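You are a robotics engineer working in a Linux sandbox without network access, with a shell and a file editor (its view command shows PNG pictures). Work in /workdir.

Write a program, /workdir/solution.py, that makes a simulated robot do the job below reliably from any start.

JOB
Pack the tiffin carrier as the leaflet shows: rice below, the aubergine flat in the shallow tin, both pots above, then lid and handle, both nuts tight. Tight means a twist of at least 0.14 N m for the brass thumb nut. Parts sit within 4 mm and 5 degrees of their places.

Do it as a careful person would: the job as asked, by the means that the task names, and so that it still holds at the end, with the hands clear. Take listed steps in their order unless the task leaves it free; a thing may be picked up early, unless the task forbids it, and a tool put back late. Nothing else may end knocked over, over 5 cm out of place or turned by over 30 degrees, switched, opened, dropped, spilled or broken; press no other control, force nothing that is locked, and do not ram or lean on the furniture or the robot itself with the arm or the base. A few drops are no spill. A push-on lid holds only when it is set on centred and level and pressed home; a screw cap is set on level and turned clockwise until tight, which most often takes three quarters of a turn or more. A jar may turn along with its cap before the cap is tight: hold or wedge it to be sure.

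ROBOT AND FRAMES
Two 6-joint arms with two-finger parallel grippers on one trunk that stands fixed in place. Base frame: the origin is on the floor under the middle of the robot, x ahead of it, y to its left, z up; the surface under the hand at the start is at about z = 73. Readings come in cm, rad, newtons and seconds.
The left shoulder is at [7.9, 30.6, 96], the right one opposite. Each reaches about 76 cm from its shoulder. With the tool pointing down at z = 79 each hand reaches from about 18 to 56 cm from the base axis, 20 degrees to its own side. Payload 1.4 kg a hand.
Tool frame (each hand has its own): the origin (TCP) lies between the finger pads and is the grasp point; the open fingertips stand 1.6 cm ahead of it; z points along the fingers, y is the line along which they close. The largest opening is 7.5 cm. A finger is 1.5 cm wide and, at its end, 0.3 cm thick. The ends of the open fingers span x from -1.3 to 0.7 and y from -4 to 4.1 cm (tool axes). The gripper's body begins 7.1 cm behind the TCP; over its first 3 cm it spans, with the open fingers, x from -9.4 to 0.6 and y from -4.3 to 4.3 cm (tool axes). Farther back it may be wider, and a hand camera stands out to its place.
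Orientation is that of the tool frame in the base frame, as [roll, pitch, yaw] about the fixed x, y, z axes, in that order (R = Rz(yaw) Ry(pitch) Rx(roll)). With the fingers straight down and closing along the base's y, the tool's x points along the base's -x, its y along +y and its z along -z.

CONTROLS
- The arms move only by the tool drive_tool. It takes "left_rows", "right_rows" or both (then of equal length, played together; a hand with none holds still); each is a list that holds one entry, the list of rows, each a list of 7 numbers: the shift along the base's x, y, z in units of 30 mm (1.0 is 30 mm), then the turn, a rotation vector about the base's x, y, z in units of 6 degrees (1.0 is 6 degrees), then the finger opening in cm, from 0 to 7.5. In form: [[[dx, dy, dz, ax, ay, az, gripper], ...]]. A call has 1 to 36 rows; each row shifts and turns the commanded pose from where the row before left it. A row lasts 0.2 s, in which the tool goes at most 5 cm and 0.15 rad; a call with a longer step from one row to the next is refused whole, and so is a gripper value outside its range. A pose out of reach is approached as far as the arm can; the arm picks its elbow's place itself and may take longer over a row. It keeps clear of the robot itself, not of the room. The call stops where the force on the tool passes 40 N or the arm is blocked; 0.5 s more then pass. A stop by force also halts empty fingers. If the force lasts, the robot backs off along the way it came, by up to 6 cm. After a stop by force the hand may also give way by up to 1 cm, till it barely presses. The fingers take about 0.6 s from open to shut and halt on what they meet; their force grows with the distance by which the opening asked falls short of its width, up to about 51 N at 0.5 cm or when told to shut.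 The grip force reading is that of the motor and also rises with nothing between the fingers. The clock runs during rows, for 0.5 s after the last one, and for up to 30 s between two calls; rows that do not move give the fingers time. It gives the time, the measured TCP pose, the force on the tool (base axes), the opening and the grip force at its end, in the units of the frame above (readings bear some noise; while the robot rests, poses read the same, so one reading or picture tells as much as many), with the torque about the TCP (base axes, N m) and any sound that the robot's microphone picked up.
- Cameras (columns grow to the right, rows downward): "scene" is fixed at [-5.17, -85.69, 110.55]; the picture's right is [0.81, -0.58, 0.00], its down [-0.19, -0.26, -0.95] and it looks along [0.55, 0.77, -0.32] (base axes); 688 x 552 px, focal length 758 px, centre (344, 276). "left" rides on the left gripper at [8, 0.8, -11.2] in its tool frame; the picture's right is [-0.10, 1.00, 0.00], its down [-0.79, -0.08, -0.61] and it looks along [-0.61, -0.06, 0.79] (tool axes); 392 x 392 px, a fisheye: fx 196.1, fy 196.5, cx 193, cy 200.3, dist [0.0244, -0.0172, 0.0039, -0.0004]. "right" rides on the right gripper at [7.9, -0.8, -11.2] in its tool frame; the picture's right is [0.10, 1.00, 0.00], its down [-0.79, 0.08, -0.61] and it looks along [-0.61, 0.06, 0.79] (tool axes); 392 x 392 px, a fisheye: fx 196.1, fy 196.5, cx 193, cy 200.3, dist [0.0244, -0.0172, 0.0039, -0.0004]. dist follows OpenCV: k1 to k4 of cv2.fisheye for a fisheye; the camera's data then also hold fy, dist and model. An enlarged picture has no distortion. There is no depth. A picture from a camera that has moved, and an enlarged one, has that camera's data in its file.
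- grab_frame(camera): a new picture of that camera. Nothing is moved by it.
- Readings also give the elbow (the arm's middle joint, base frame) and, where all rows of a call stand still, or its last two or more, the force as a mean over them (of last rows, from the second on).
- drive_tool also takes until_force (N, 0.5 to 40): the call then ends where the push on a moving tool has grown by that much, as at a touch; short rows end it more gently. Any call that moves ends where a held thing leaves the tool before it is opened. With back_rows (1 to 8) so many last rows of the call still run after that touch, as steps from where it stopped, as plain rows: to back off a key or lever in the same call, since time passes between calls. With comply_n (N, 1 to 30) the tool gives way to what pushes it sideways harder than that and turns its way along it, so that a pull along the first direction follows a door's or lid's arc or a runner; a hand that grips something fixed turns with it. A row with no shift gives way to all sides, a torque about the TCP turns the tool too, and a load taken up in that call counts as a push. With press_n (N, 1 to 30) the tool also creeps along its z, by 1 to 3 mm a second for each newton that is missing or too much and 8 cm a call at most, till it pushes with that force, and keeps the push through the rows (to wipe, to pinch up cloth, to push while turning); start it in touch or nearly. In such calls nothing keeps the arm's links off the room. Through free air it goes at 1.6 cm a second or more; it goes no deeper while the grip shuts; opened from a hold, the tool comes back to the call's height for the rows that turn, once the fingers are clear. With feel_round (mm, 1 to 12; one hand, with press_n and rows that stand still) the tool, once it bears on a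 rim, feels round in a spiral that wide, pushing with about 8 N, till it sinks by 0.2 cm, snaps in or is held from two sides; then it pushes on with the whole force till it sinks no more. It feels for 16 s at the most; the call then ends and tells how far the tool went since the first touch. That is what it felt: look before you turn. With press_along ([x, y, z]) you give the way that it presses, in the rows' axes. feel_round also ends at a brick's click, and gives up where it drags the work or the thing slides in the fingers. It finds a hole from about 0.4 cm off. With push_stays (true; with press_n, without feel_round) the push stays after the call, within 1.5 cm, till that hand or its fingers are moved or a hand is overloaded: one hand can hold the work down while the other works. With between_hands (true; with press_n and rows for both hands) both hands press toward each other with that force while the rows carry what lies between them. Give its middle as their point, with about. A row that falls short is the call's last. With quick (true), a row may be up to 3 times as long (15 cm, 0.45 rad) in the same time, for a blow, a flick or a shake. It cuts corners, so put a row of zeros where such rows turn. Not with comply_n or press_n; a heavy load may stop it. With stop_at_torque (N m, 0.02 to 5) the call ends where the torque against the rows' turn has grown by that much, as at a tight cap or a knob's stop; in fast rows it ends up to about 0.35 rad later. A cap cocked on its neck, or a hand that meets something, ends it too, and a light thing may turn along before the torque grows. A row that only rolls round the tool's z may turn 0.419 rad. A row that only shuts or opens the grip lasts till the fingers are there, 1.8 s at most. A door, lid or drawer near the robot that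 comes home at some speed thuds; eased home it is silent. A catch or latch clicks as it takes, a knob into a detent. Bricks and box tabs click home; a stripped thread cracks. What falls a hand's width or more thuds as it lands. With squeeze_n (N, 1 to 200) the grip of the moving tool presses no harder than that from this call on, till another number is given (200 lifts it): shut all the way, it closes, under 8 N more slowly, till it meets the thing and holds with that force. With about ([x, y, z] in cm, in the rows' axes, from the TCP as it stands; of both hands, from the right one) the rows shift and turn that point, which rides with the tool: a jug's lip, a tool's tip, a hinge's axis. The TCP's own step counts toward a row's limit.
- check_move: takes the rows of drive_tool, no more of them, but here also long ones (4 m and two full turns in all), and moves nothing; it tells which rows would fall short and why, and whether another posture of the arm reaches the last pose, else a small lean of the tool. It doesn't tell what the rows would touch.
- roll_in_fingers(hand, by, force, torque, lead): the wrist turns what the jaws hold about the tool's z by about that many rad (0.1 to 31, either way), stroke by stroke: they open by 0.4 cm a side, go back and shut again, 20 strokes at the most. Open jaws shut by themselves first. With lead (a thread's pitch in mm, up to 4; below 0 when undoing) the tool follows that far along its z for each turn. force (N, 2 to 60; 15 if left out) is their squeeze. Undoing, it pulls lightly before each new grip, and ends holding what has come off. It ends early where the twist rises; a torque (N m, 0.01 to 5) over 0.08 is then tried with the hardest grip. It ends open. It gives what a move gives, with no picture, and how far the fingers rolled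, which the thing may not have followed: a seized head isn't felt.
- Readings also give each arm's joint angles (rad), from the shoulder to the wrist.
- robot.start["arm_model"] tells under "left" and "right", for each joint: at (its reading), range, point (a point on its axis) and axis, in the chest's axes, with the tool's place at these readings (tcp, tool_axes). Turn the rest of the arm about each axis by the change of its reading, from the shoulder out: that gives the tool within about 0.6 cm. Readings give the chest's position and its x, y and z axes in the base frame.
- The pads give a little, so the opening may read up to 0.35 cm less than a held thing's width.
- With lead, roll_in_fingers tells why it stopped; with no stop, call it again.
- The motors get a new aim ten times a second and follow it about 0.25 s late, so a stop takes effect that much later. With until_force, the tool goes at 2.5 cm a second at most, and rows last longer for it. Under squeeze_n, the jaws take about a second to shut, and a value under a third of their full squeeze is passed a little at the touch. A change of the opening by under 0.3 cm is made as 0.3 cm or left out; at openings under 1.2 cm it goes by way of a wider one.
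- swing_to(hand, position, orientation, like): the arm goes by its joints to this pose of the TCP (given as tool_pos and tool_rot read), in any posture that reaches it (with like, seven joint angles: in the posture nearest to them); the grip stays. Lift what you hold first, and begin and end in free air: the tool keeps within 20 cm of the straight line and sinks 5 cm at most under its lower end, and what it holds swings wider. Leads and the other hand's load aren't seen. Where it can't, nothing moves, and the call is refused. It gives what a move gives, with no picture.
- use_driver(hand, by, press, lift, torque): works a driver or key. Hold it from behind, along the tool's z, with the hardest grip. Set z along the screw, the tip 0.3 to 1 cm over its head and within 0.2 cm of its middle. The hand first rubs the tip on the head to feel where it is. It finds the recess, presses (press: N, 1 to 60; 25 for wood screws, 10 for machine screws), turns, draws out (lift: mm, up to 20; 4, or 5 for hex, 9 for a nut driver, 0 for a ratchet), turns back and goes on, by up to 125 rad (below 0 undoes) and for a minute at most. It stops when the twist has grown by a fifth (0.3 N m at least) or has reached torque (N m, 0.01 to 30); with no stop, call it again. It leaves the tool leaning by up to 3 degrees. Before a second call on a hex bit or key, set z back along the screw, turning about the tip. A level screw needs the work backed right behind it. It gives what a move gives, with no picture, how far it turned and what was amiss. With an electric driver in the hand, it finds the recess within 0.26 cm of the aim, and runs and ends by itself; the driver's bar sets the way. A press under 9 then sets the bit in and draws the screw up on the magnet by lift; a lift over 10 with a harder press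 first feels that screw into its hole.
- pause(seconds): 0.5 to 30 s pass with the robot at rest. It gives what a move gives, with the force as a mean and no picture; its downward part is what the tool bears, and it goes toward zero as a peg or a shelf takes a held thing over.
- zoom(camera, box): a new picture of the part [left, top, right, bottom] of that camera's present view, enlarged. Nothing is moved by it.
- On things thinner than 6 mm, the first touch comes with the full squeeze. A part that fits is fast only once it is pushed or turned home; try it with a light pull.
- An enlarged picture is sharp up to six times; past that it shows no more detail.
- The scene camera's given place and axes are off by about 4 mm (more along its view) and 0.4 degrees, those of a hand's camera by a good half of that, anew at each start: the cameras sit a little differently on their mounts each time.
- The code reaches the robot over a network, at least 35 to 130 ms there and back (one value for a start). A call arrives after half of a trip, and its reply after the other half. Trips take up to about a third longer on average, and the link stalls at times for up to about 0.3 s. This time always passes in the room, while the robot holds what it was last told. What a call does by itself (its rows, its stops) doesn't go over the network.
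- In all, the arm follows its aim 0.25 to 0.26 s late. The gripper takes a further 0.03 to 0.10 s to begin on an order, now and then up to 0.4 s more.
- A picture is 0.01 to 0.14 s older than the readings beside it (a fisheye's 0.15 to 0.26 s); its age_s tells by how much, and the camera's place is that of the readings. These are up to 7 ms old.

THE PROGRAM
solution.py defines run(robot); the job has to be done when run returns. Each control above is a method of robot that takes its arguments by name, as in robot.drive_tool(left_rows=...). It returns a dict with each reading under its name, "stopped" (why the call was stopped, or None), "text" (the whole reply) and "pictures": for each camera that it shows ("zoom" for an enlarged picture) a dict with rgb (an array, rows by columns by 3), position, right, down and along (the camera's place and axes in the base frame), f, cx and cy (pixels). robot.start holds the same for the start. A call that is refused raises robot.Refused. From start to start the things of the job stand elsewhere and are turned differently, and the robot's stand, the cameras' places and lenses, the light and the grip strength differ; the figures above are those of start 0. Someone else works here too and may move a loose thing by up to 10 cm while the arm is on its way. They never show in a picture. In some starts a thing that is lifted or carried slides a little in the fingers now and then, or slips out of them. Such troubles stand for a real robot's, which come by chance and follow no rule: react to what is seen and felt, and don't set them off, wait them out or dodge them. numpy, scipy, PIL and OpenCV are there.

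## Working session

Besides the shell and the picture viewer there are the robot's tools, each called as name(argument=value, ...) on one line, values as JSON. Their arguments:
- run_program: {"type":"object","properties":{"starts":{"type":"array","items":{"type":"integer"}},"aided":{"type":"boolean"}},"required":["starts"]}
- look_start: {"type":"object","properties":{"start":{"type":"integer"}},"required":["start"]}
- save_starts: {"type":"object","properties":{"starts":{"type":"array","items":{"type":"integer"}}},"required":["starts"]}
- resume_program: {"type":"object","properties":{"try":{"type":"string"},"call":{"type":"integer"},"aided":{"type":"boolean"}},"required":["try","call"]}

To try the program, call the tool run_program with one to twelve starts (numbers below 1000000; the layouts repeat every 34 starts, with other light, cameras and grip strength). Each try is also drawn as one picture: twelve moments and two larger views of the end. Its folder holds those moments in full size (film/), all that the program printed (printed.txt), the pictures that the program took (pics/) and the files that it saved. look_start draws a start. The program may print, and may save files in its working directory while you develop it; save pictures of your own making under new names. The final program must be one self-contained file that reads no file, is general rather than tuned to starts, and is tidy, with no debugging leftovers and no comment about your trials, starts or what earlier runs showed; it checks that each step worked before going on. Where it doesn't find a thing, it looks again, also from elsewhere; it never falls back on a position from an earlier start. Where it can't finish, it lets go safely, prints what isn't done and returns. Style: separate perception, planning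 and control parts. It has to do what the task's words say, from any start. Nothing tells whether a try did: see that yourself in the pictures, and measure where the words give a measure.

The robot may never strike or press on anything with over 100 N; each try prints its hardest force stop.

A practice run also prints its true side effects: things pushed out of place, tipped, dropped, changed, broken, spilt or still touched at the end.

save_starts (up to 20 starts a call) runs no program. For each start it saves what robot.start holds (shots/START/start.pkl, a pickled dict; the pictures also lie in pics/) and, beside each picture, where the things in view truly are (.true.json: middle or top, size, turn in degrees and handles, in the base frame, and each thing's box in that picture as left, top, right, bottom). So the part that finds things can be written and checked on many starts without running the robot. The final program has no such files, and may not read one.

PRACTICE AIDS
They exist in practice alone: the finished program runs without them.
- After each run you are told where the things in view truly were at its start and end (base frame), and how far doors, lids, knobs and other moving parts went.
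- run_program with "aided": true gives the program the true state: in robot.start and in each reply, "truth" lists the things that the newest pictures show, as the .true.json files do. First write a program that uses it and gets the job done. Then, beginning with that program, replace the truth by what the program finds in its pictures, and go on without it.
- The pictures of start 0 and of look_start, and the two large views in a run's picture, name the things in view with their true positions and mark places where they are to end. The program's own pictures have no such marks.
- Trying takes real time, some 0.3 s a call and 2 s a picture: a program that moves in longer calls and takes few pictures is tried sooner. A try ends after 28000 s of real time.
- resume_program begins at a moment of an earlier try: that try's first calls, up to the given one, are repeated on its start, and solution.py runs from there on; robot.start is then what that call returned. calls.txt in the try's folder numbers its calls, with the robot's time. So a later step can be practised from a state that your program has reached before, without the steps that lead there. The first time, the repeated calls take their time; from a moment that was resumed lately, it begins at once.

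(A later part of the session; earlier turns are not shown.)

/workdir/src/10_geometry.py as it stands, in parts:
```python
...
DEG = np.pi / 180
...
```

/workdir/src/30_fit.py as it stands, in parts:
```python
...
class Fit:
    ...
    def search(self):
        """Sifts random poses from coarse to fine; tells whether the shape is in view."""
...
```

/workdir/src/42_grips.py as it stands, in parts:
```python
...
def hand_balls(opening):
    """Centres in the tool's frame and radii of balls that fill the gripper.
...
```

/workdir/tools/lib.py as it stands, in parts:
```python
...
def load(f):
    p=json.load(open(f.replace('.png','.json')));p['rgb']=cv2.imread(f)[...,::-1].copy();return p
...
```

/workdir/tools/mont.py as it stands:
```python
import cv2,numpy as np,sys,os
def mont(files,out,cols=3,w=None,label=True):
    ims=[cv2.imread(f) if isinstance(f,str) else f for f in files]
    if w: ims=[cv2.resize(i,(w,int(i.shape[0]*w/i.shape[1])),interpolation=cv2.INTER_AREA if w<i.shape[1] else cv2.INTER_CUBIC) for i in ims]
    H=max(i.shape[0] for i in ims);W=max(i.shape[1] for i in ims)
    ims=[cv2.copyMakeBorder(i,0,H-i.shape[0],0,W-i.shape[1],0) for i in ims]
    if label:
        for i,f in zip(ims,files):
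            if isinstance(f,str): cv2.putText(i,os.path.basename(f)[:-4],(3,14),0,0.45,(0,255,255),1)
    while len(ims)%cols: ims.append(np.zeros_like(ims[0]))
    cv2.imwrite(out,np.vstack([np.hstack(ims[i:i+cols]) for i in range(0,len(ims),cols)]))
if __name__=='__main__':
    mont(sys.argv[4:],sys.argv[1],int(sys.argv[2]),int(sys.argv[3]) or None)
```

run_program(starts=[56,64], aided=true)

```text
start 56: the program ran to its end; ended at 15 s after 240 calls; force stops 0; side effects: none; picture: runs/016_start56/film.png
truly, at the start (base frame, cm): tiffin frame middle [47.4, -6.3, 82.8], turned -80.0 degrees; rice tin middle [46.8, 13.5, 76.6], turned -90.0 degrees; shallow tin middle [29.8, 11.5, 75.7], turned -90.0 degrees; deep tin middle [46.8, -27.0, 76.6], turned -90.0 degrees; golden aubergine round middle [19.1, 8.0, 75.0], turned -112.0 degrees; golden aubergine round middle [18.7, 17.7, 75.0], turned -63.0 degrees; golden aubergine round middle [40.8, 27.2, 75.6], turned 110.0 degrees; dal pot middle [50.9, -40.4, 75.9], turned 175.0 degrees; chutney pot middle [39.0, -44.2, 75.9], turned -76.0 degrees; tiffin lid middle [31.4, -26.4, 75.5], turned -104.0 degrees; handle bar middle [24.5, -5.6, 76.7], turned 19.0 degrees; brass thumb nut middle [31.0, -41.0, 75.0], turned -64.0 degrees; brass thumb nut middle [19.8, -36.3, 75.0], turned 119.0 degrees; green styling board middle [36.3, -7.0, 73.6], turned -90.0 degrees; long platter middle [32.8, 27.2, 74.5], turned -90.0 degrees; tiffin leaflet middle [67.5, -12.3, 86.3], turned -89.0 degrees
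truly, at the end (base frame, cm): tiffin frame middle [47.4, -6.3, 82.8], turned -80.0 degrees; rice tin middle [46.8, 13.5, 76.6], turned -90.0 degrees; shallow tin middle [29.8, 11.5, 75.7], turned -90.0 degrees; deep tin middle [46.8, -27.0, 76.6], turned -90.0 degrees; golden aubergine round middle [19.1, 8.0, 75.0], turned -112.0 degrees; golden aubergine round middle [18.7, 17.7, 75.0], turned -63.0 degrees; golden aubergine round middle [40.8, 27.2, 75.6], turned 110.0 degrees; dal pot middle [50.9, -40.4, 75.9], turned 175.0 degrees; chutney pot middle [39.0, -44.2, 75.9], turned -76.0 degrees; tiffin lid middle [31.4, -26.4, 75.5], turned -104.0 degrees; handle bar middle [24.5, -5.6, 76.7], turned 19.0 degrees; brass thumb nut middle [31.0, -41.0, 75.0], turned -64.0 degrees; brass thumb nut middle [19.8, -36.3, 75.0], turned 119.0 degrees; green styling board middle [36.3, -7.0, 73.6], turned -90.0 degrees; long platter middle [32.8, 27.2, 74.5], turned -90.0 degrees; tiffin leaflet middle [67.5, -12.3, 86.3], turned -89.0 degrees
240 left hand would fall short: row 18, 19, 20, 21, 22, 23, 24, 25, 26, 27, 28, 29, 30, 31, 32, 33, 34, 35, 36 (row 18: the arm would meet the robot's body; short by 0.5 cm and 0.0 rad; no clear posture reaches the last pose from here)

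start 64: the program ran to its end; ended at 9 s after 216 calls; force stops 0; side effects: none; picture: runs/016_start64/film.png
truly, at the start (base frame, cm): tiffin frame middle [41.1, 6.3, 82.8], turned -89.0 degrees; rice tin middle [46.4, 26.9, 76.6], turned -89.0 degrees; shallow tin middle [29.4, 24.7, 75.7], turned -89.0 degrees; deep tin middle [52.1, -22.3, 76.6], turned 2.0 degrees; golden aubergine round middle [18.2, 37.1, 75.3], turned -38.0 degrees; golden aubergine round middle [18.6, 28.5, 75.0], turned -116.0 degrees; golden aubergine round middle [48.6, 41.4, 75.0], turned -102.0 degrees; dal pot middle [45.3, -35.6, 74.7], turned -96.0 degrees; chutney pot middle [38.6, -27.8, 75.9], turned 0.0 degrees; tiffin lid middle [29.3, -11.3, 75.5], turned -89.0 degrees; handle bar middle [25.6, 6.1, 76.7], turned -89.0 degrees; brass thumb nut middle [27.8, -26.1, 75.0], turned 108.0 degrees; brass thumb nut middle [24.8, -31.5, 75.0], turned 55.0 degrees; green styling board middle [36.1, 6.2, 73.6], turned -89.0 degrees; long platter middle [32.2, 40.4, 74.5], turned -89.0 degrees; tiffin leaflet middle [70.7, 12.6, 86.3], turned -94.0 degrees
truly, at the end (base frame, cm): tiffin frame middle [41.1, 6.3, 82.8], turned -89.0 degrees; rice tin middle [46.4, 26.9, 76.6], turned -89.0 degrees; shallow tin middle [29.4, 24.7, 75.7], turned -89.0 degrees; deep tin middle [52.1, -22.3, 76.6], turned 2.0 degrees; golden aubergine round middle [18.2, 37.1, 75.3], turned -38.0 degrees; golden aubergine round middle [18.6, 28.5, 75.0], turned -116.0 degrees; golden aubergine round middle [48.6, 41.4, 75.0], turned -102.0 degrees; dal pot middle [45.3, -35.6, 74.7], turned -96.0 degrees; chutney pot middle [38.6, -27.8, 75.9], turned 0.0 degrees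; tiffin lid middle [29.3, -11.3, 75.5], turned -89.0 degrees; handle bar middle [25.6, 6.1, 76.7], turned -89.0 degrees; brass thumb nut middle [27.8, -26.1, 75.0], turned 108.0 degrees; brass thumb nut middle [24.8, -31.5, 75.0], turned 55.0 degrees; green styling board middle [36.1, 6.2, 73.6], turned -89.0 degrees; long platter middle [32.2, 40.4, 74.5], turned -89.0 degrees; tiffin leaflet middle [70.7, 12.6, 86.3], turned -94.0 degrees
216 left hand would fall short: row 5, 6, 7, 8, 9, 10, 11, 12, 13, 14, 15, 16, 17, 18, 19, 20, 21, 22, 23, 24, 25, 26, 27, 28, 29, 30, 31, 32, 33, 34, 35, 36 (row 5: joint 6 at its end (1 is at the shoulder); short by 0.8 cm and 0.0 rad; no clear posture reaches the last pose from here)
```

```bash
cd /workdir/tools && cat > _a.py <<'E'
from lib import *
import re,collections
from scipy.optimize import least_squares
O=sum([pickle.load(open(f'/workdir/runs/016_start{s}/stand.pkl','rb')) for s in (56,64)],[])
B=[];cnt=collections.Counter()
for T,t in O:
    m=re.search(r'\(row (\d+): ([^;]*); short by ([\d.]+) cm and ([\d.]+) rad',t)
    cnt[m and m[2]]+=1
    if m and 'body' in m[2] and int(m[1])>1:
        T=T.copy();T[0,3]-=.6*(int(m[1])-1)-min(float(m[3]),1.2);B.append(T)
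print(cnt)
B=np.array(B);c,r=hand_balls(6.8);r0=r-0.03*np.linalg.norm(c[:,[0,2]]-(0,1.5),axis=1)
C=c@B[:,:3,:3].swapaxes(1,2)+B[:,None,:3,3]
def sd(p,lo,hi):
    q=np.maximum(lo-p,p-hi);return np.linalg.norm(q.clip(0),axis=-1)+q.max(-1).clip(max=0)
def parts(v):
    a=sd(C,np.array([-20,-v[1],v[2]]),np.array([v[0],v[1],v[3]]))-r0
    q=np.stack([np.hypot(C[...,0]-6,C[...,1]-30)-v[4],C[...,2]-v[5]],-1)
    b=np.linalg.norm(q.clip(0),axis=-1)+q.max(-1).clip(max=0)-r0
    return a,b
def res(v):
    a,b=parts(v);return np.minimum(a.min(1),b.min(1))-v[6]
f=least_squares(res,[16,44,82,86,5,104,1],loss='cauchy',f_scale=.3);print(f.x,np.percentile(f.fun,[2,10,25,50,75,90,98]))
a,b=parts(f.x)
for k in np.argsort(-abs(f.fun))[:22]:
    T=B[k];print(T[:3,3].round(1),'hd%.0f ln%.0f'%(np.arctan2(-T[0,1],T[1,1])/DEG,np.arcsin(-T[2,0])/DEG),'%.1f'%f.fun[k],'stand %.1f'%a[k].min(),C[k,a[k].argmin()].round(1),'sh %.1f'%b[k].min(),C[k,b[k].argmin()].round(1))
E
python3 _a.py
```

```text
Counter({"the arm would meet the robot's body": 277, None: 72, 'joint 4 at its end (1 is at the shoulder)': 45, 'joint 6 at its end (1 is at the shoulder)': 43, 'the arm would meet the other arm': 18, 'joint 4, 6 at its end (1 is at the shoulder)': 1})
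[ 17.    43.41  80.39  85.28   5.3  105.7    0.12] [-1.66 -0.5  -0.14 -0.01  0.15  0.27  1.63]
[19.8 30.6 80.7] hd-19 ln10 -2.4 stand -0.1 [18.  26.4 85.6] sh -2.3 [ 9.4 34.1 91.4]
[19.1 33.  91.8] hd31 ln3 -2.4 stand 5.0 [17.1 35.9 90.4] sh -2.2 [ 11.   28.  103.8]
[17.4 23.4 89.4] hd28 ln15 2.4 stand 2.5 [15.8 26.6 87.9] sh 2.5 [14.5 27.1 95.1]
[19.5 32.6 77.4] hd16 ln-3 -2.1 stand 0.8 [18.9 37.1 82.1] sh -2.0 [11.6 30.3 90.3]
[18.1 35.  91.6] hd-28 ln22 2.1 stand 4.7 [16.7 31.7 90.1] sh 2.2 [14.5 31.7 97.1]
[28.5 35.5 75.5] hd-32 ln23 -2.0 stand -1.9 [17.4 42.3 83.4] sh 9.1 [17.4 42.3 83.4]
[18.2 25.9 90.7] hd-25 ln-7 -2.0 stand 3.8 [17.1 22.5 89.2] sh -1.9 [ 11.6  29.  104.2]
[18.8 27.9 90.7] hd-91 ln2 2.0 stand 3.8 [15.3 28.1 89.2] sh 2.1 [14.2 27.5 96.5]
[16.2 28.6 96. ] hd40 ln-21 1.9 stand 9.1 [14.  31.4 94.5] sh 2.0 [13.4 30.8 94.8]
[16.9 27.7 93.1] hd66 ln-33 1.8 stand 6.1 [13.6 28.9 91.5] sh 1.9 [14.  31.6 96.2]
[17.  36.1 88.8] hd-23 ln12 1.8 stand 1.9 [15.6 32.8 87.3] sh 2.4 [14.6 32.1 94.6]
[30.  10.1 75.2] hd-2 ln19 -1.7 stand -1.6 [17.7 10.6 84.3] sh 15.1 [17.7 10.6 84.3]
[14.3 35.5 88.9] hd-2 ln7 -1.6 stand 2.1 [14.3 39.  87.5] sh -1.5 [  4.1  35.8 100.3]
[14.2 28.9 88.4] hd-48 ln-23 -1.5 stand 1.5 [16.8 31.2 86.9] sh -1.4 [ 12.1  31.2 103.4]
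[18.  25.4 92.1] hd78 ln-12 1.5 stand 5.2 [14.6 26.5 90.6] sh 1.6 [13.9 28.1 97.7]
[14.  34.7 90.4] hd-12 ln-8 -1.5 stand 3.5 [15.2 38.  88.9] sh -1.4 [  7.2  36.1 104. ]
[19.2 29.1 88.4] hd89 ln16 1.5 stand 1.6 [15.7 29.3 87. ] sh 2.1 [14.6 30.  94.7]
[20.9 36.8 91. ] hd34 ln8 -1.4 stand 4.5 [18.9 39.7 89.5] sh -1.3 [ 12.2  30.9 102.1]
[19.7 27.1 88.4] hd97 ln2 1.4 stand 1.6 [16.2 26.5 87. ] sh 2.2 [14.7 30.8 94.3]
[14.7 40.8 93.8] hd-64 ln-8 1.4 stand 6.9 [11.7 38.8 92.3] sh 1.5 [12.9 34.1 98.9]
[15.5 24.5 92.7] hd-84 ln-2 1.4 stand 5.9 [12.1 23.5 91.3] sh 1.5 [ 14.6  32.9 105.4]
[21.2 33.  79.7] hd26 ln6 -1.4 stand 1.0 [19.2 37.2 85.6] sh -1.2 [12.2 28.6 91.3]
```

```bash
cd /workdir; wc -l src/*.py tools/*
```

```text
   234 src/10_geometry.py
   194 src/20_shapes.py
   309 src/30_fit.py
   213 src/32_estimate.py
   229 src/34_eye.py
    55 src/40_kinematics.py
   124 src/42_grips.py
   324 src/44_plan.py
   117 src/50_arm.py
   201 src/52_handling.py
   259 src/60_job.py
   113 src/90_dev.py
    26 tools/_a.py
    46 tools/bench.py
     5 tools/build.sh
    45 tools/cal0.py
    36 tools/cal1.py
    28 tools/cal2.py
    32 tools/calsh.py
     9 tools/crop.py
    88 tools/dry.py
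     5 tools/ed.py
    14 tools/jumps.py
     4 tools/lg
    59 tools/lib.py
    25 tools/meas.py
    22 tools/mock.py
    13 tools/mont.py
    56 tools/replay.py
    14 tools/short.py
    21 tools/smoke.py
    12 tools/summ.py
    10 tools/t1.py
    30 tools/t2.py
    46 tools/t3.py
    28 tools/t4.py
    28 tools/t5.py
    20 tools/t6.py
    16 tools/t7.py
    17 tools/t8.py
    14 tools/t9.py
    11 tools/tr.py
    36 tools/tune.py
  3188 total
```

```bash
cd /workdir; cat src/10_geometry.py src/20_shapes.py
```

```text
"""Packs the tiffin carrier as its leaflet shows.

Lengths are in cm, angles in rad, poses are 4 x 4 matrices in the base frame.
The file has five parts: geometry, the shapes of the things, perception,
planning and control; the steps of the job follow at the end.
"""
import contextlib
import itertools
from collections import namedtuple
from functools import cache

import cv2
import numpy as np
from scipy.spatial import ConvexHull
from scipy.spatial.transform import Rotation

cv2.setNumThreads(1)

# =============================================================================
# Geometry
# =============================================================================

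DEG = np.pi / 180
EX, EY, EZ = np.eye(3)


def unit(v):
    v = np.asarray(v, float)
    return v / (np.linalg.norm(v, axis=-1, keepdims=True) + 1e-12)


def wrap(angle):
    return (angle + np.pi) % (2 * np.pi) - np.pi


def skew(v):
    return np.array([[0, -v[2], v[1]], [v[2], 0, -v[0]], [-v[1], v[0], 0.0]])


def rot(vector):
    return cv2.Rodrigues(np.asarray(vector, float))[0]


def rotvec(matrix):
    return Rotation.from_matrix(matrix).as_rotvec()


def pose(position=(0, 0, 0), rotation=None):
    result = np.eye(4)
    result[:3, 3] = position
    if rotation is not None:
        result[:3, :3] = rotation
    return result


def upright(x, y, z, yaw=0.0):
    return pose((x, y, z), rot(EZ * yaw))


def inverse(frame):
    return pose(-frame[:3, 3] @ frame[:3, :3], frame[:3, :3].T)


def carry(frame, points):
    """Takes points given in a frame into that frame's parent."""
    return np.asarray(points, float) @ frame[:3, :3].T + frame[:3, 3]


def twist(vector):
    """The pose for six numbers: a shift, then a rotation vector."""
    return pose(vector[:3], rot(vector[3:]))


def untwist(frame):
    return np.r_[frame[:3, 3], rotvec(frame[:3, :3])]


def adjoint(frame):
    """Takes a small twist given in a frame into that frame's parent."""
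    result = np.zeros((6, 6))
    result[:3, :3] = result[3:, 3:] = frame[:3, :3]
    result[:3, 3:] = skew(frame[:3, 3]) @ frame[:3, :3]
    return result


def raised(frame, height):
    """One pose or many, lifted by one height or many."""
    return frame + np.multiply.outer(height, pose(EZ) - np.eye(4))


def turned(yaw):
    return upright(0, 0, 0, yaw)


def yaw_of(frame):
    return np.arctan2(frame[1, 0], frame[0, 0])


def tilt_of(frame):
    return np.arccos(np.clip(frame[2, 2], -1, 1))


def tipping(axis):
    """The shortest rotation that takes z to an axis."""
    axis = unit(axis)
    return rot(unit(np.cross(EZ, axis) + 1e-9 * EX) * np.arccos(np.clip(axis[2], -1, 1)))


def levelled(frame, height=0.0):
    return pose((*frame[:2, 3], height), tipping(frame[:3, 2]).T @ frame[:3, :3])


def gap(first, second):
    """Distance and angle between two poses."""
    return (np.linalg.norm(second[:3, 3] - first[:3, 3]),
            np.linalg.norm(rotvec(second[:3, :3] @ first[:3, :3].T)))


def apart(first, second):
    """The level distance between two poses, or many."""
    return np.linalg.norm((second - first)[..., :2, 3], axis=-1)


def between(first, second, share):
    turn = rotvec(second[:3, :3] @ first[:3, :3].T)
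    return pose(first[:3, 3] + share * (second[:3, 3] - first[:3, 3]),
                rot(share * turn) @ first[:3, :3])


def ring(radius, height, count):
    angle = np.linspace(0, 2 * np.pi, count, endpoint=False)
    return np.c_[radius * np.cos(angle), radius * np.sin(angle), np.full(count, height)]


class Tube:
    """A cylinder, with or without a bore, along the z axis of its own frame.

    `edges` names what a picture shows of it: T and B are the outer edges at
    the top and the bottom, t and b those of the bore, S the two flanks.
    """

    def __init__(self, radius, bottom, top, edges='', bore=0.0, frame=None):
        self.radius, self.bottom, self.top = radius, bottom, top
        self.edges, self.bore = edges, bore
        self.frame = np.eye(4) if frame is None else frame
        self.inverse = inverse(self.frame)

    def moved(self, frame):
        return Tube(self.radius, self.bottom, self.top, self.edges, self.bore, frame @ self.frame)

    def outline(self, eye):
        """Curves seen from a point, each as (points, tangents)."""
        curves = []
        for letter in self.edges.replace('S', ''):
            radius = self.radius if letter.isupper() else self.bore
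            height = self.top if letter in 'Tt' else self.bottom
            points = ring(radius, height, int(28 * radius ** 0.6))
            curves.append((points, np.cross(EZ, points) / radius))
        eye = carry(self.inverse, eye)
        reach = np.hypot(eye[0], eye[1])
        if 'S' in self.edges and reach > 1.2 * self.radius:
            count = max(3, int(4 * (self.top - self.bottom) ** 0.7))
            heights = self.bottom + (np.arange(count) + 0.5) / count * (self.top - self.bottom)
            for sign in (1, -1):
                angle = np.arctan2(eye[1], eye[0]) + sign * np.arccos(self.radius / reach)
                flank = self.radius * np.array([np.cos(angle), np.sin(angle), 0])
                curves.append((flank + np.outer(heights, EZ), np.tile(EZ, (count, 1))))
        return [(carry(self.frame, p), t @ self.frame[:3, :3].T) for p, t in curves]

    def hides(self, eye, points, margin):
        """Which lines of sight pass through the tube, grown by a margin."""
        start = carry(self.inverse, points)
        ray = carry(self.inverse, eye) - start + 1e-9
        ends = (np.array([[self.bottom - margin], [self.top + margin]]) - start[:, 2]) / ray[:, 2]
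        a = (ray[:, :2] ** 2).sum(1)
        b = (ray[:, :2] * start[:, :2]).sum(1)
        c = (start[:, :2] ** 2).sum(1)
        root = np.sqrt(np.maximum(b * b - a * (c - (self.radius + margin) ** 2), 0))
        enter = np.maximum(np.maximum(ends.min(0), (-b - root) / a), 0)
        leave = np.minimum(np.minimum(ends.max(0), (-b + root) / a), 1)
        widest = np.maximum((a * enter + 2 * b) * enter, (a * leave + 2 * b) * leave) + c
        return (enter < leave) & (widest > max(self.bore - margin, 0) ** 2)

    def skin(self):
        heights = np.linspace(self.bottom, self.top, 2 + int((self.top - self.bottom) / 2))
        return carry(self.frame, np.vstack([ring(self.radius, z, 3 + int(4 * self.radius)) for z in heights]))

    def distance(self, points):
        points = carry(self.inverse, points)
        radius = np.hypot(points[..., 0], points[..., 1])
        across = np.maximum(radius - self.radius, self.bore - radius if self.bore else -np.inf)
        along = np.maximum(points[..., 2] - self.top, self.bottom - points[..., 2])
        return np.hypot(across.clip(0), along.clip(0)) + np.maximum(across, along).clip(max=0)


class Hull:
    """A convex solid; `edges` holds the ends of each edge that a picture shows."""

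    def __init__(self, corners, edges=()):
        self.corners = np.array(corners, float)
        self.planes = np.unique(ConvexHull(self.corners).equations.round(6), axis=0)
        self.edges = np.array(edges, float).reshape(-1, 2, 3)

    def moved(self, frame):
        return Hull(carry(frame, self.corners), carry(frame, self.edges))

    def outline(self, eye):
        curves = []
        for start, end in self.edges:
            count = max(3, int(4 * np.linalg.norm(end - start) ** 0.7))
            points = start + np.outer((np.arange(count) + 0.5) / count, end - start)
            curves.append((points, np.tile(unit(end - start), (count, 1))))
        return curves

    def hides(self, eye, points, margin):
        outside = points @ self.planes[:, :3].T + self.planes[:, 3] - margin
        slope = (eye - points) @ self.planes[:, :3].T + 1e-9
        crossing = -outside / slope
        enter = np.where(slope < 0, crossing, 0).max(1).clip(0)
        leave = np.where(slope > 0, crossing, 1).min(1)
        return (enter < leave) & (leave < 1)  # a camera's own housing hides nothing

    def skin(self):
        ends = np.array(list(itertools.combinations(self.corners, 2)))
        return np.linspace(ends[:, 0], ends[:, 1], 2 + int(np.ptp(self.corners, axis=0).max() / 3)).reshape(-1, 3)

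    def distance(self, points):
        return (points @ self.planes[:, :3].T + self.planes[:, 3]).max(-1)


def box(xs, ys, zs, border=()):
    return Hull(list(itertools.product(xs, ys, zs)), list(zip(border[:-1], border[1:])))


# =============================================================================
# Shapes: each stands on the origin of its own frame, with its axis along z
# =============================================================================

TABLE_Z = 73.0
BOARD_HALF, BOARD_HEIGHT = np.array([19.0, 39.0]), 1.2
BOARD_Z = TABLE_Z + BOARD_HEIGHT
ROD_X, ROD_HEIGHT, PLATE_HEIGHT = 7.4, 17.2, 0.5
TIN_RADIUS, TIN_BORE, TIN_FLOOR = 6.25, 6.0, 0.3
EAR_TOP, EAR_BOTTOM = 0.43, 1.43  # below a tin's rim
LID_PLUG, BAR_PLATE = 0.6, 0.3
NUT_SLIP, NUT_HOME, PITCH = 0.9, 1.5, 0.1  # below a rod's tip: where the thread takes a nut, and where it ends
ENDS = (1, -1)


class Shape:
    """The solids of a thing, and the points of its level face that show its paint.

    It looks the same after each of `symmetry` equal turns; 0 means any turn.
    `floor` is the height at which other things may lie on it or in it.
    """

    def __init__(self, solids, radius, height, paint=None, face=(), symmetry=2, roughness=0.015, floor=None):
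        self.solids, self.radius, self.height, self.floor = solids, radius, height, floor
        self.paint, self.face = paint, np.reshape(face, (-1, 3))
        self.symmetry, self.roughness = symmetry, roughness
        self.middle = EZ * height / 2
        self.extent = np.hypot(radius, height / 2)

    def distance(self, points):
        return np.min([solid.distance(points) for solid in self.solids], axis=0)

    def hides(self, eye, points, margin):
        return np.any([solid.hides(eye, points, margin) for solid in self.solids], axis=0)

    def outline(self, eye):
        """Points, their tangents and the number of the curve that each lies on."""
        curves = [curve for solid in self.solids for curve in solid.outline(eye)]
        points, tangents = (np.vstack(part) for part in zip(*curves))
        return points, tangents, np.repeat(np.arange(len(curves)), [len(c[0]) for c in curves])

    def skin(self):
        """Points all over the surface."""
        return np.vstack([solid.skin() for solid in self.solids])

    def spread(self, across, up, tilt, turn):
        """The covariance of a pose that is unsure by so many cm and degrees."""
        return spread_of(across, up, tilt, turn if self.symmetry else 0.01)

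    def vagueness(self, eye):
        """The covariance that a rough outline leaves to a fit: along the line of sight, and in tilt."""
        share, shift = self.roughness / self.radius, adjoint(pose(self.middle))
        result = spread_of(0.015, 0.015, max(0.05, 100 * share - 0.15), 0.05)
        result[:3, :3] += share ** 2 * np.outer(eye - self.middle, eye - self.middle)
        return shift @ result @ shift.T

    def joined(self, other, frame):
        """This shape with another one fixed to it."""
        face, floor = (carry(frame, other.face), frame[2, 3] + other.floor) if other.floor else (self.face, self.floor)
        return Shape(self.solids + [solid.moved(frame) for solid in other.solids], self.radius,
                     max(self.height, frame[2, 3] + other.height), 'any', face, floor=floor)


def spread_of(across, up, tilt, turn):
    return np.diag(np.square([across, across, up, tilt * DEG, tilt * DEG, turn * DEG]))


def at_rod(end, height=0.0):
    return pose((end * ROD_X, 0, height))


def disc(radius, height):
    return np.vstack([ring(radius, height, 20), ring(0.6 * radius, height, 10)])


def strip(xs, ys, height):
    return np.array([(x, y, height) for x in xs for y in ys])


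def slab(half, bottom, top):
    rim = [(x * half[0], y * half[1], top) for x, y in ((1, 1), (1, -1), (-1, -1), (-1, 1), (1, 1))]
    return box((-half[0], half[0]), (-half[1], half[1]), (bottom, top), rim)


def flat_shape(half, height, paint):
    spots = np.linspace(-0.85, 0.85, 8)
    return Shape([slab(half, 0, height)], np.hypot(*half), height, paint,
                 strip(half[0] * spots, half[1] * spots, height), roughness=0.05, floor=height)


def rod_solids(end):
    return [Tube(0.3, PLATE_HEIGHT, 14.8, 'S', frame=at_rod(end)),
            Tube(0.3, 14.8, ROD_HEIGHT - 0.12, 'S', frame=at_rod(end)),
            Tube(0.23, ROD_HEIGHT - 0.12, ROD_HEIGHT, 'T', frame=at_rod(end))]


def frame_shape():
    solids = [Tube(6.6, 0, PLATE_HEIGHT, 'T')]
    for end in ENDS:
        tab = [(end * x, y, PLATE_HEIGHT) for x, y in ((6.6, 1.2), (8.6, 1.2), (8.6, -1.2), (6.6, -1.2))]
        solids += [box((end * 6.3, end * 8.6), (-1.2, 1.2), (0, PLATE_HEIGHT + 0.04), tab),
                   *rod_solids(end)]
    return Shape(solids, 8.7, ROD_HEIGHT, 'steel', disc(6.1, PLATE_HEIGHT), floor=PLATE_HEIGHT)


def tin_shape(height, paint='empty', filled=TIN_FLOOR):
    solids = [Tube(TIN_RADIUS, 0, height - 0.03, 'Tt', TIN_BORE), Tube(5.96, 0, filled, 'T')]
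    ear = (height - EAR_BOTTOM, height - EAR_TOP)
    for end in ENDS:
        solids += [Tube(0.95, *ear, 'Tt', 0.405, at_rod(end)),
                   box((end * 6.2, end * 6.7), (-0.5, 0.5), (ear[0], ear[1] + 0.05))]
    return Shape(solids, 8.4, height, paint, disc(5.6, height), floor=filled)


def pot_shape(paint):
    return Shape([Tube(2.8, 0, 3.3, 'tBS', 2.6), Tube(2.6, 0, 2.0)], 2.8, 3.4,
                 paint, disc(2.25, 3.4), symmetry=0)


def bar_shape():
    plate, across = slab((8.6, 1.2), 0, BAR_PLATE), pose(EZ * 4.25, rot(EY * np.pi / 2))
    solids = [Hull(plate.corners, [*plate.edges, *plate.edges * (1, 1, 0), *plate.corners.reshape(-1, 2, 3)]),
              Tube(0.75, -1.9, 1.9, 'STB', frame=across), Tube(0.3, -3.0, 3.0, frame=across)]
    for end in ENDS:
        solids += [Tube(0.46, BAR_PLATE - 0.01, BAR_PLATE, 'T', frame=at_rod(end)),
                   Tube(0.31, BAR_PLATE, 3.3, 'S', frame=pose(EX * end * 3.0))]
    return Shape(solids, 8.7, 5.0, 'steel',
                 strip((-8.2, -6.4, -4.6, 4.6, 6.4, 8.2), (-0.7, 0.7), BAR_PLATE))


# A finger's cross-sections in the tool's frame: z, least x, greatest x, thickness.
FINGER = [(1.57, -0.65, 0.4, 0.22), (0.0, -1.9, 0.5, 0.48), (-1.4, -2.85, 0.55, 0.72),
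          (-3.3, -4.0, 0.6, 1.52), (-4.8, -9.4, 0.6, 2.2), (-6.5, -9.4, 0.6, 2.5)]


@cache
def hand_shape(opening):
    """The gripper in the tool's frame."""
    solids = [box((-9.4, 0.6), (-4.5, 4.5), (-8.4, -6.5)), Tube(3.2, -27, -8.4, frame=pose(-4.4 * EX)),
              box((6.7, 10.0), (-2.2, 2.2), (-13.7, -12.0))]
    for end, pair in itertools.product(ENDS, zip(FINGER[:-1], FINGER[1:])):
        near, far = ([(x, end * (opening / 2 + y), z) for x, y in
                      ((back, 0), (back, 0.6 * thick), (front, thick), (front, 0))]
                     for z, back, front, thick in pair)
        edges = [(near[0], far[0]), (near[2], far[2])] if far[0][2] > -4 else []
        if pair[0] is FINGER[0]:
            edges.append((near[3], near[2]))
        solids.append(Hull(near + far, edges))
    shape = Shape(solids, 11.0, 30.0)
    shape.middle = -12 * EZ
    return shape


# The robot's own stand in the base frame; the table, leaflet and shelf in the board's frame.
STAND = Shape([box((-20, 16), (-44, 44), (80, 86.5))], 200.0, 100.0)
SHOULDER = Shape([Tube(5.5, -12, 8)], 5.5, 8.0)
FURNITURE = Shape([box((-40, 80), (-90, 90), (-20, 0)), box((22, 50), (-21, 21), (0, 27)),
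                   box((-40, 80), (-90, -57), (0, 90))], 200.0, 100.0)
BOARD = flat_shape(BOARD_HALF, BOARD_HEIGHT, 'board')
PLATTER = flat_shape((11.75, 3.7), 0.6, 'china')
FIXED = (BOARD, PLATTER)
FRAME = frame_shape()
RICE_TIN, SHALLOW_TIN, DEEP_TIN = tin_shape(4.8, 'rice', 3.05), tin_shape(3.0), tin_shape(4.8)
ROUND = Shape([Tube(2.38, 0, 1.7, 'TBS')], 2.45, 1.7, 'aubergine', disc(1.9, 1.7), 0, 0.06)
DAL_POT, CHUTNEY_POT = pot_shape('dal'), pot_shape('chutney')
LID = Shape([Tube(6.35, LID_PLUG, 0.75, 'T'), Tube(5.9, 0, LID_PLUG), Tube(0.75, 0.75, 1.55),
             Tube(1.3, 1.55, 2.43, 'TS'), Tube(0.6, 2.43, 2.7)], 6.35, 2.7,
            'steel', disc(5.9, 0.75), symmetry=0, floor=0.75)
BAR = bar_shape()
NUT = Shape([Tube(1.22, 0.6, 1.6, 'TBt', 0.32), Tube(1.28, 0.7, 1.5, 'S', 1.27), Tube(0.7, 0, 0.6, 'BS')],
            1.3, 1.6, 'brass', np.vstack([(0, 1.0, 1.6), disc(0.85, 1.2)]), 0, 0.05)

# The leaflet's steps: each part with its place in the frame.
SHALLOW_Z = PLATE_HEIGHT + RICE_TIN.height
DEEP_Z = SHALLOW_Z + SHALLOW_TIN.height
LID_Z = DEEP_Z + DEEP_TIN.height - LID_PLUG
BAR_Z = LID_Z + LID.height
LEAFLET = [
    ('rice tin', RICE_TIN, pose(EZ * PLATE_HEIGHT)),
    ('shallow tin', SHALLOW_TIN, pose(EZ * SHALLOW_Z)),
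    *(('aubergine round', ROUND, pose((y, x, z))) for x, y, z in ring(3.15, SHALLOW_Z + TIN_FLOOR, 3)[::-1]),
    ('deep tin', DEEP_TIN, pose(EZ * DEEP_Z)),
    ('dal pot', DAL_POT, pose((-2.96, 0, DEEP_Z + TIN_FLOOR))),
    ('chutney pot', CHUTNEY_POT, pose((2.96, 0, DEEP_Z + TIN_FLOOR))),
    ('lid', LID, pose(EZ * LID_Z)),
    ('handle', BAR, pose(EZ * BAR_Z)),
    *(('nut', NUT, at_rod(end, ROD_HEIGHT - NUT_SLIP)) for end in ENDS),
]
PACKED = FRAME.joined(Shape([Tube(6.4, 0, BAR_Z)], 6.4, BAR_Z), np.eye(4))
# For the parts that go over the rods, the points at which their holes begin.
HOLES = {NUT: np.zeros((1, 3)), BAR: ring(ROD_X, 0, 2),
         **{tin: ring(ROD_X, tin.height - EAR_BOTTOM, 2) for tin in (RICE_TIN, SHALLOW_TIN, DEEP_TIN)}}
```

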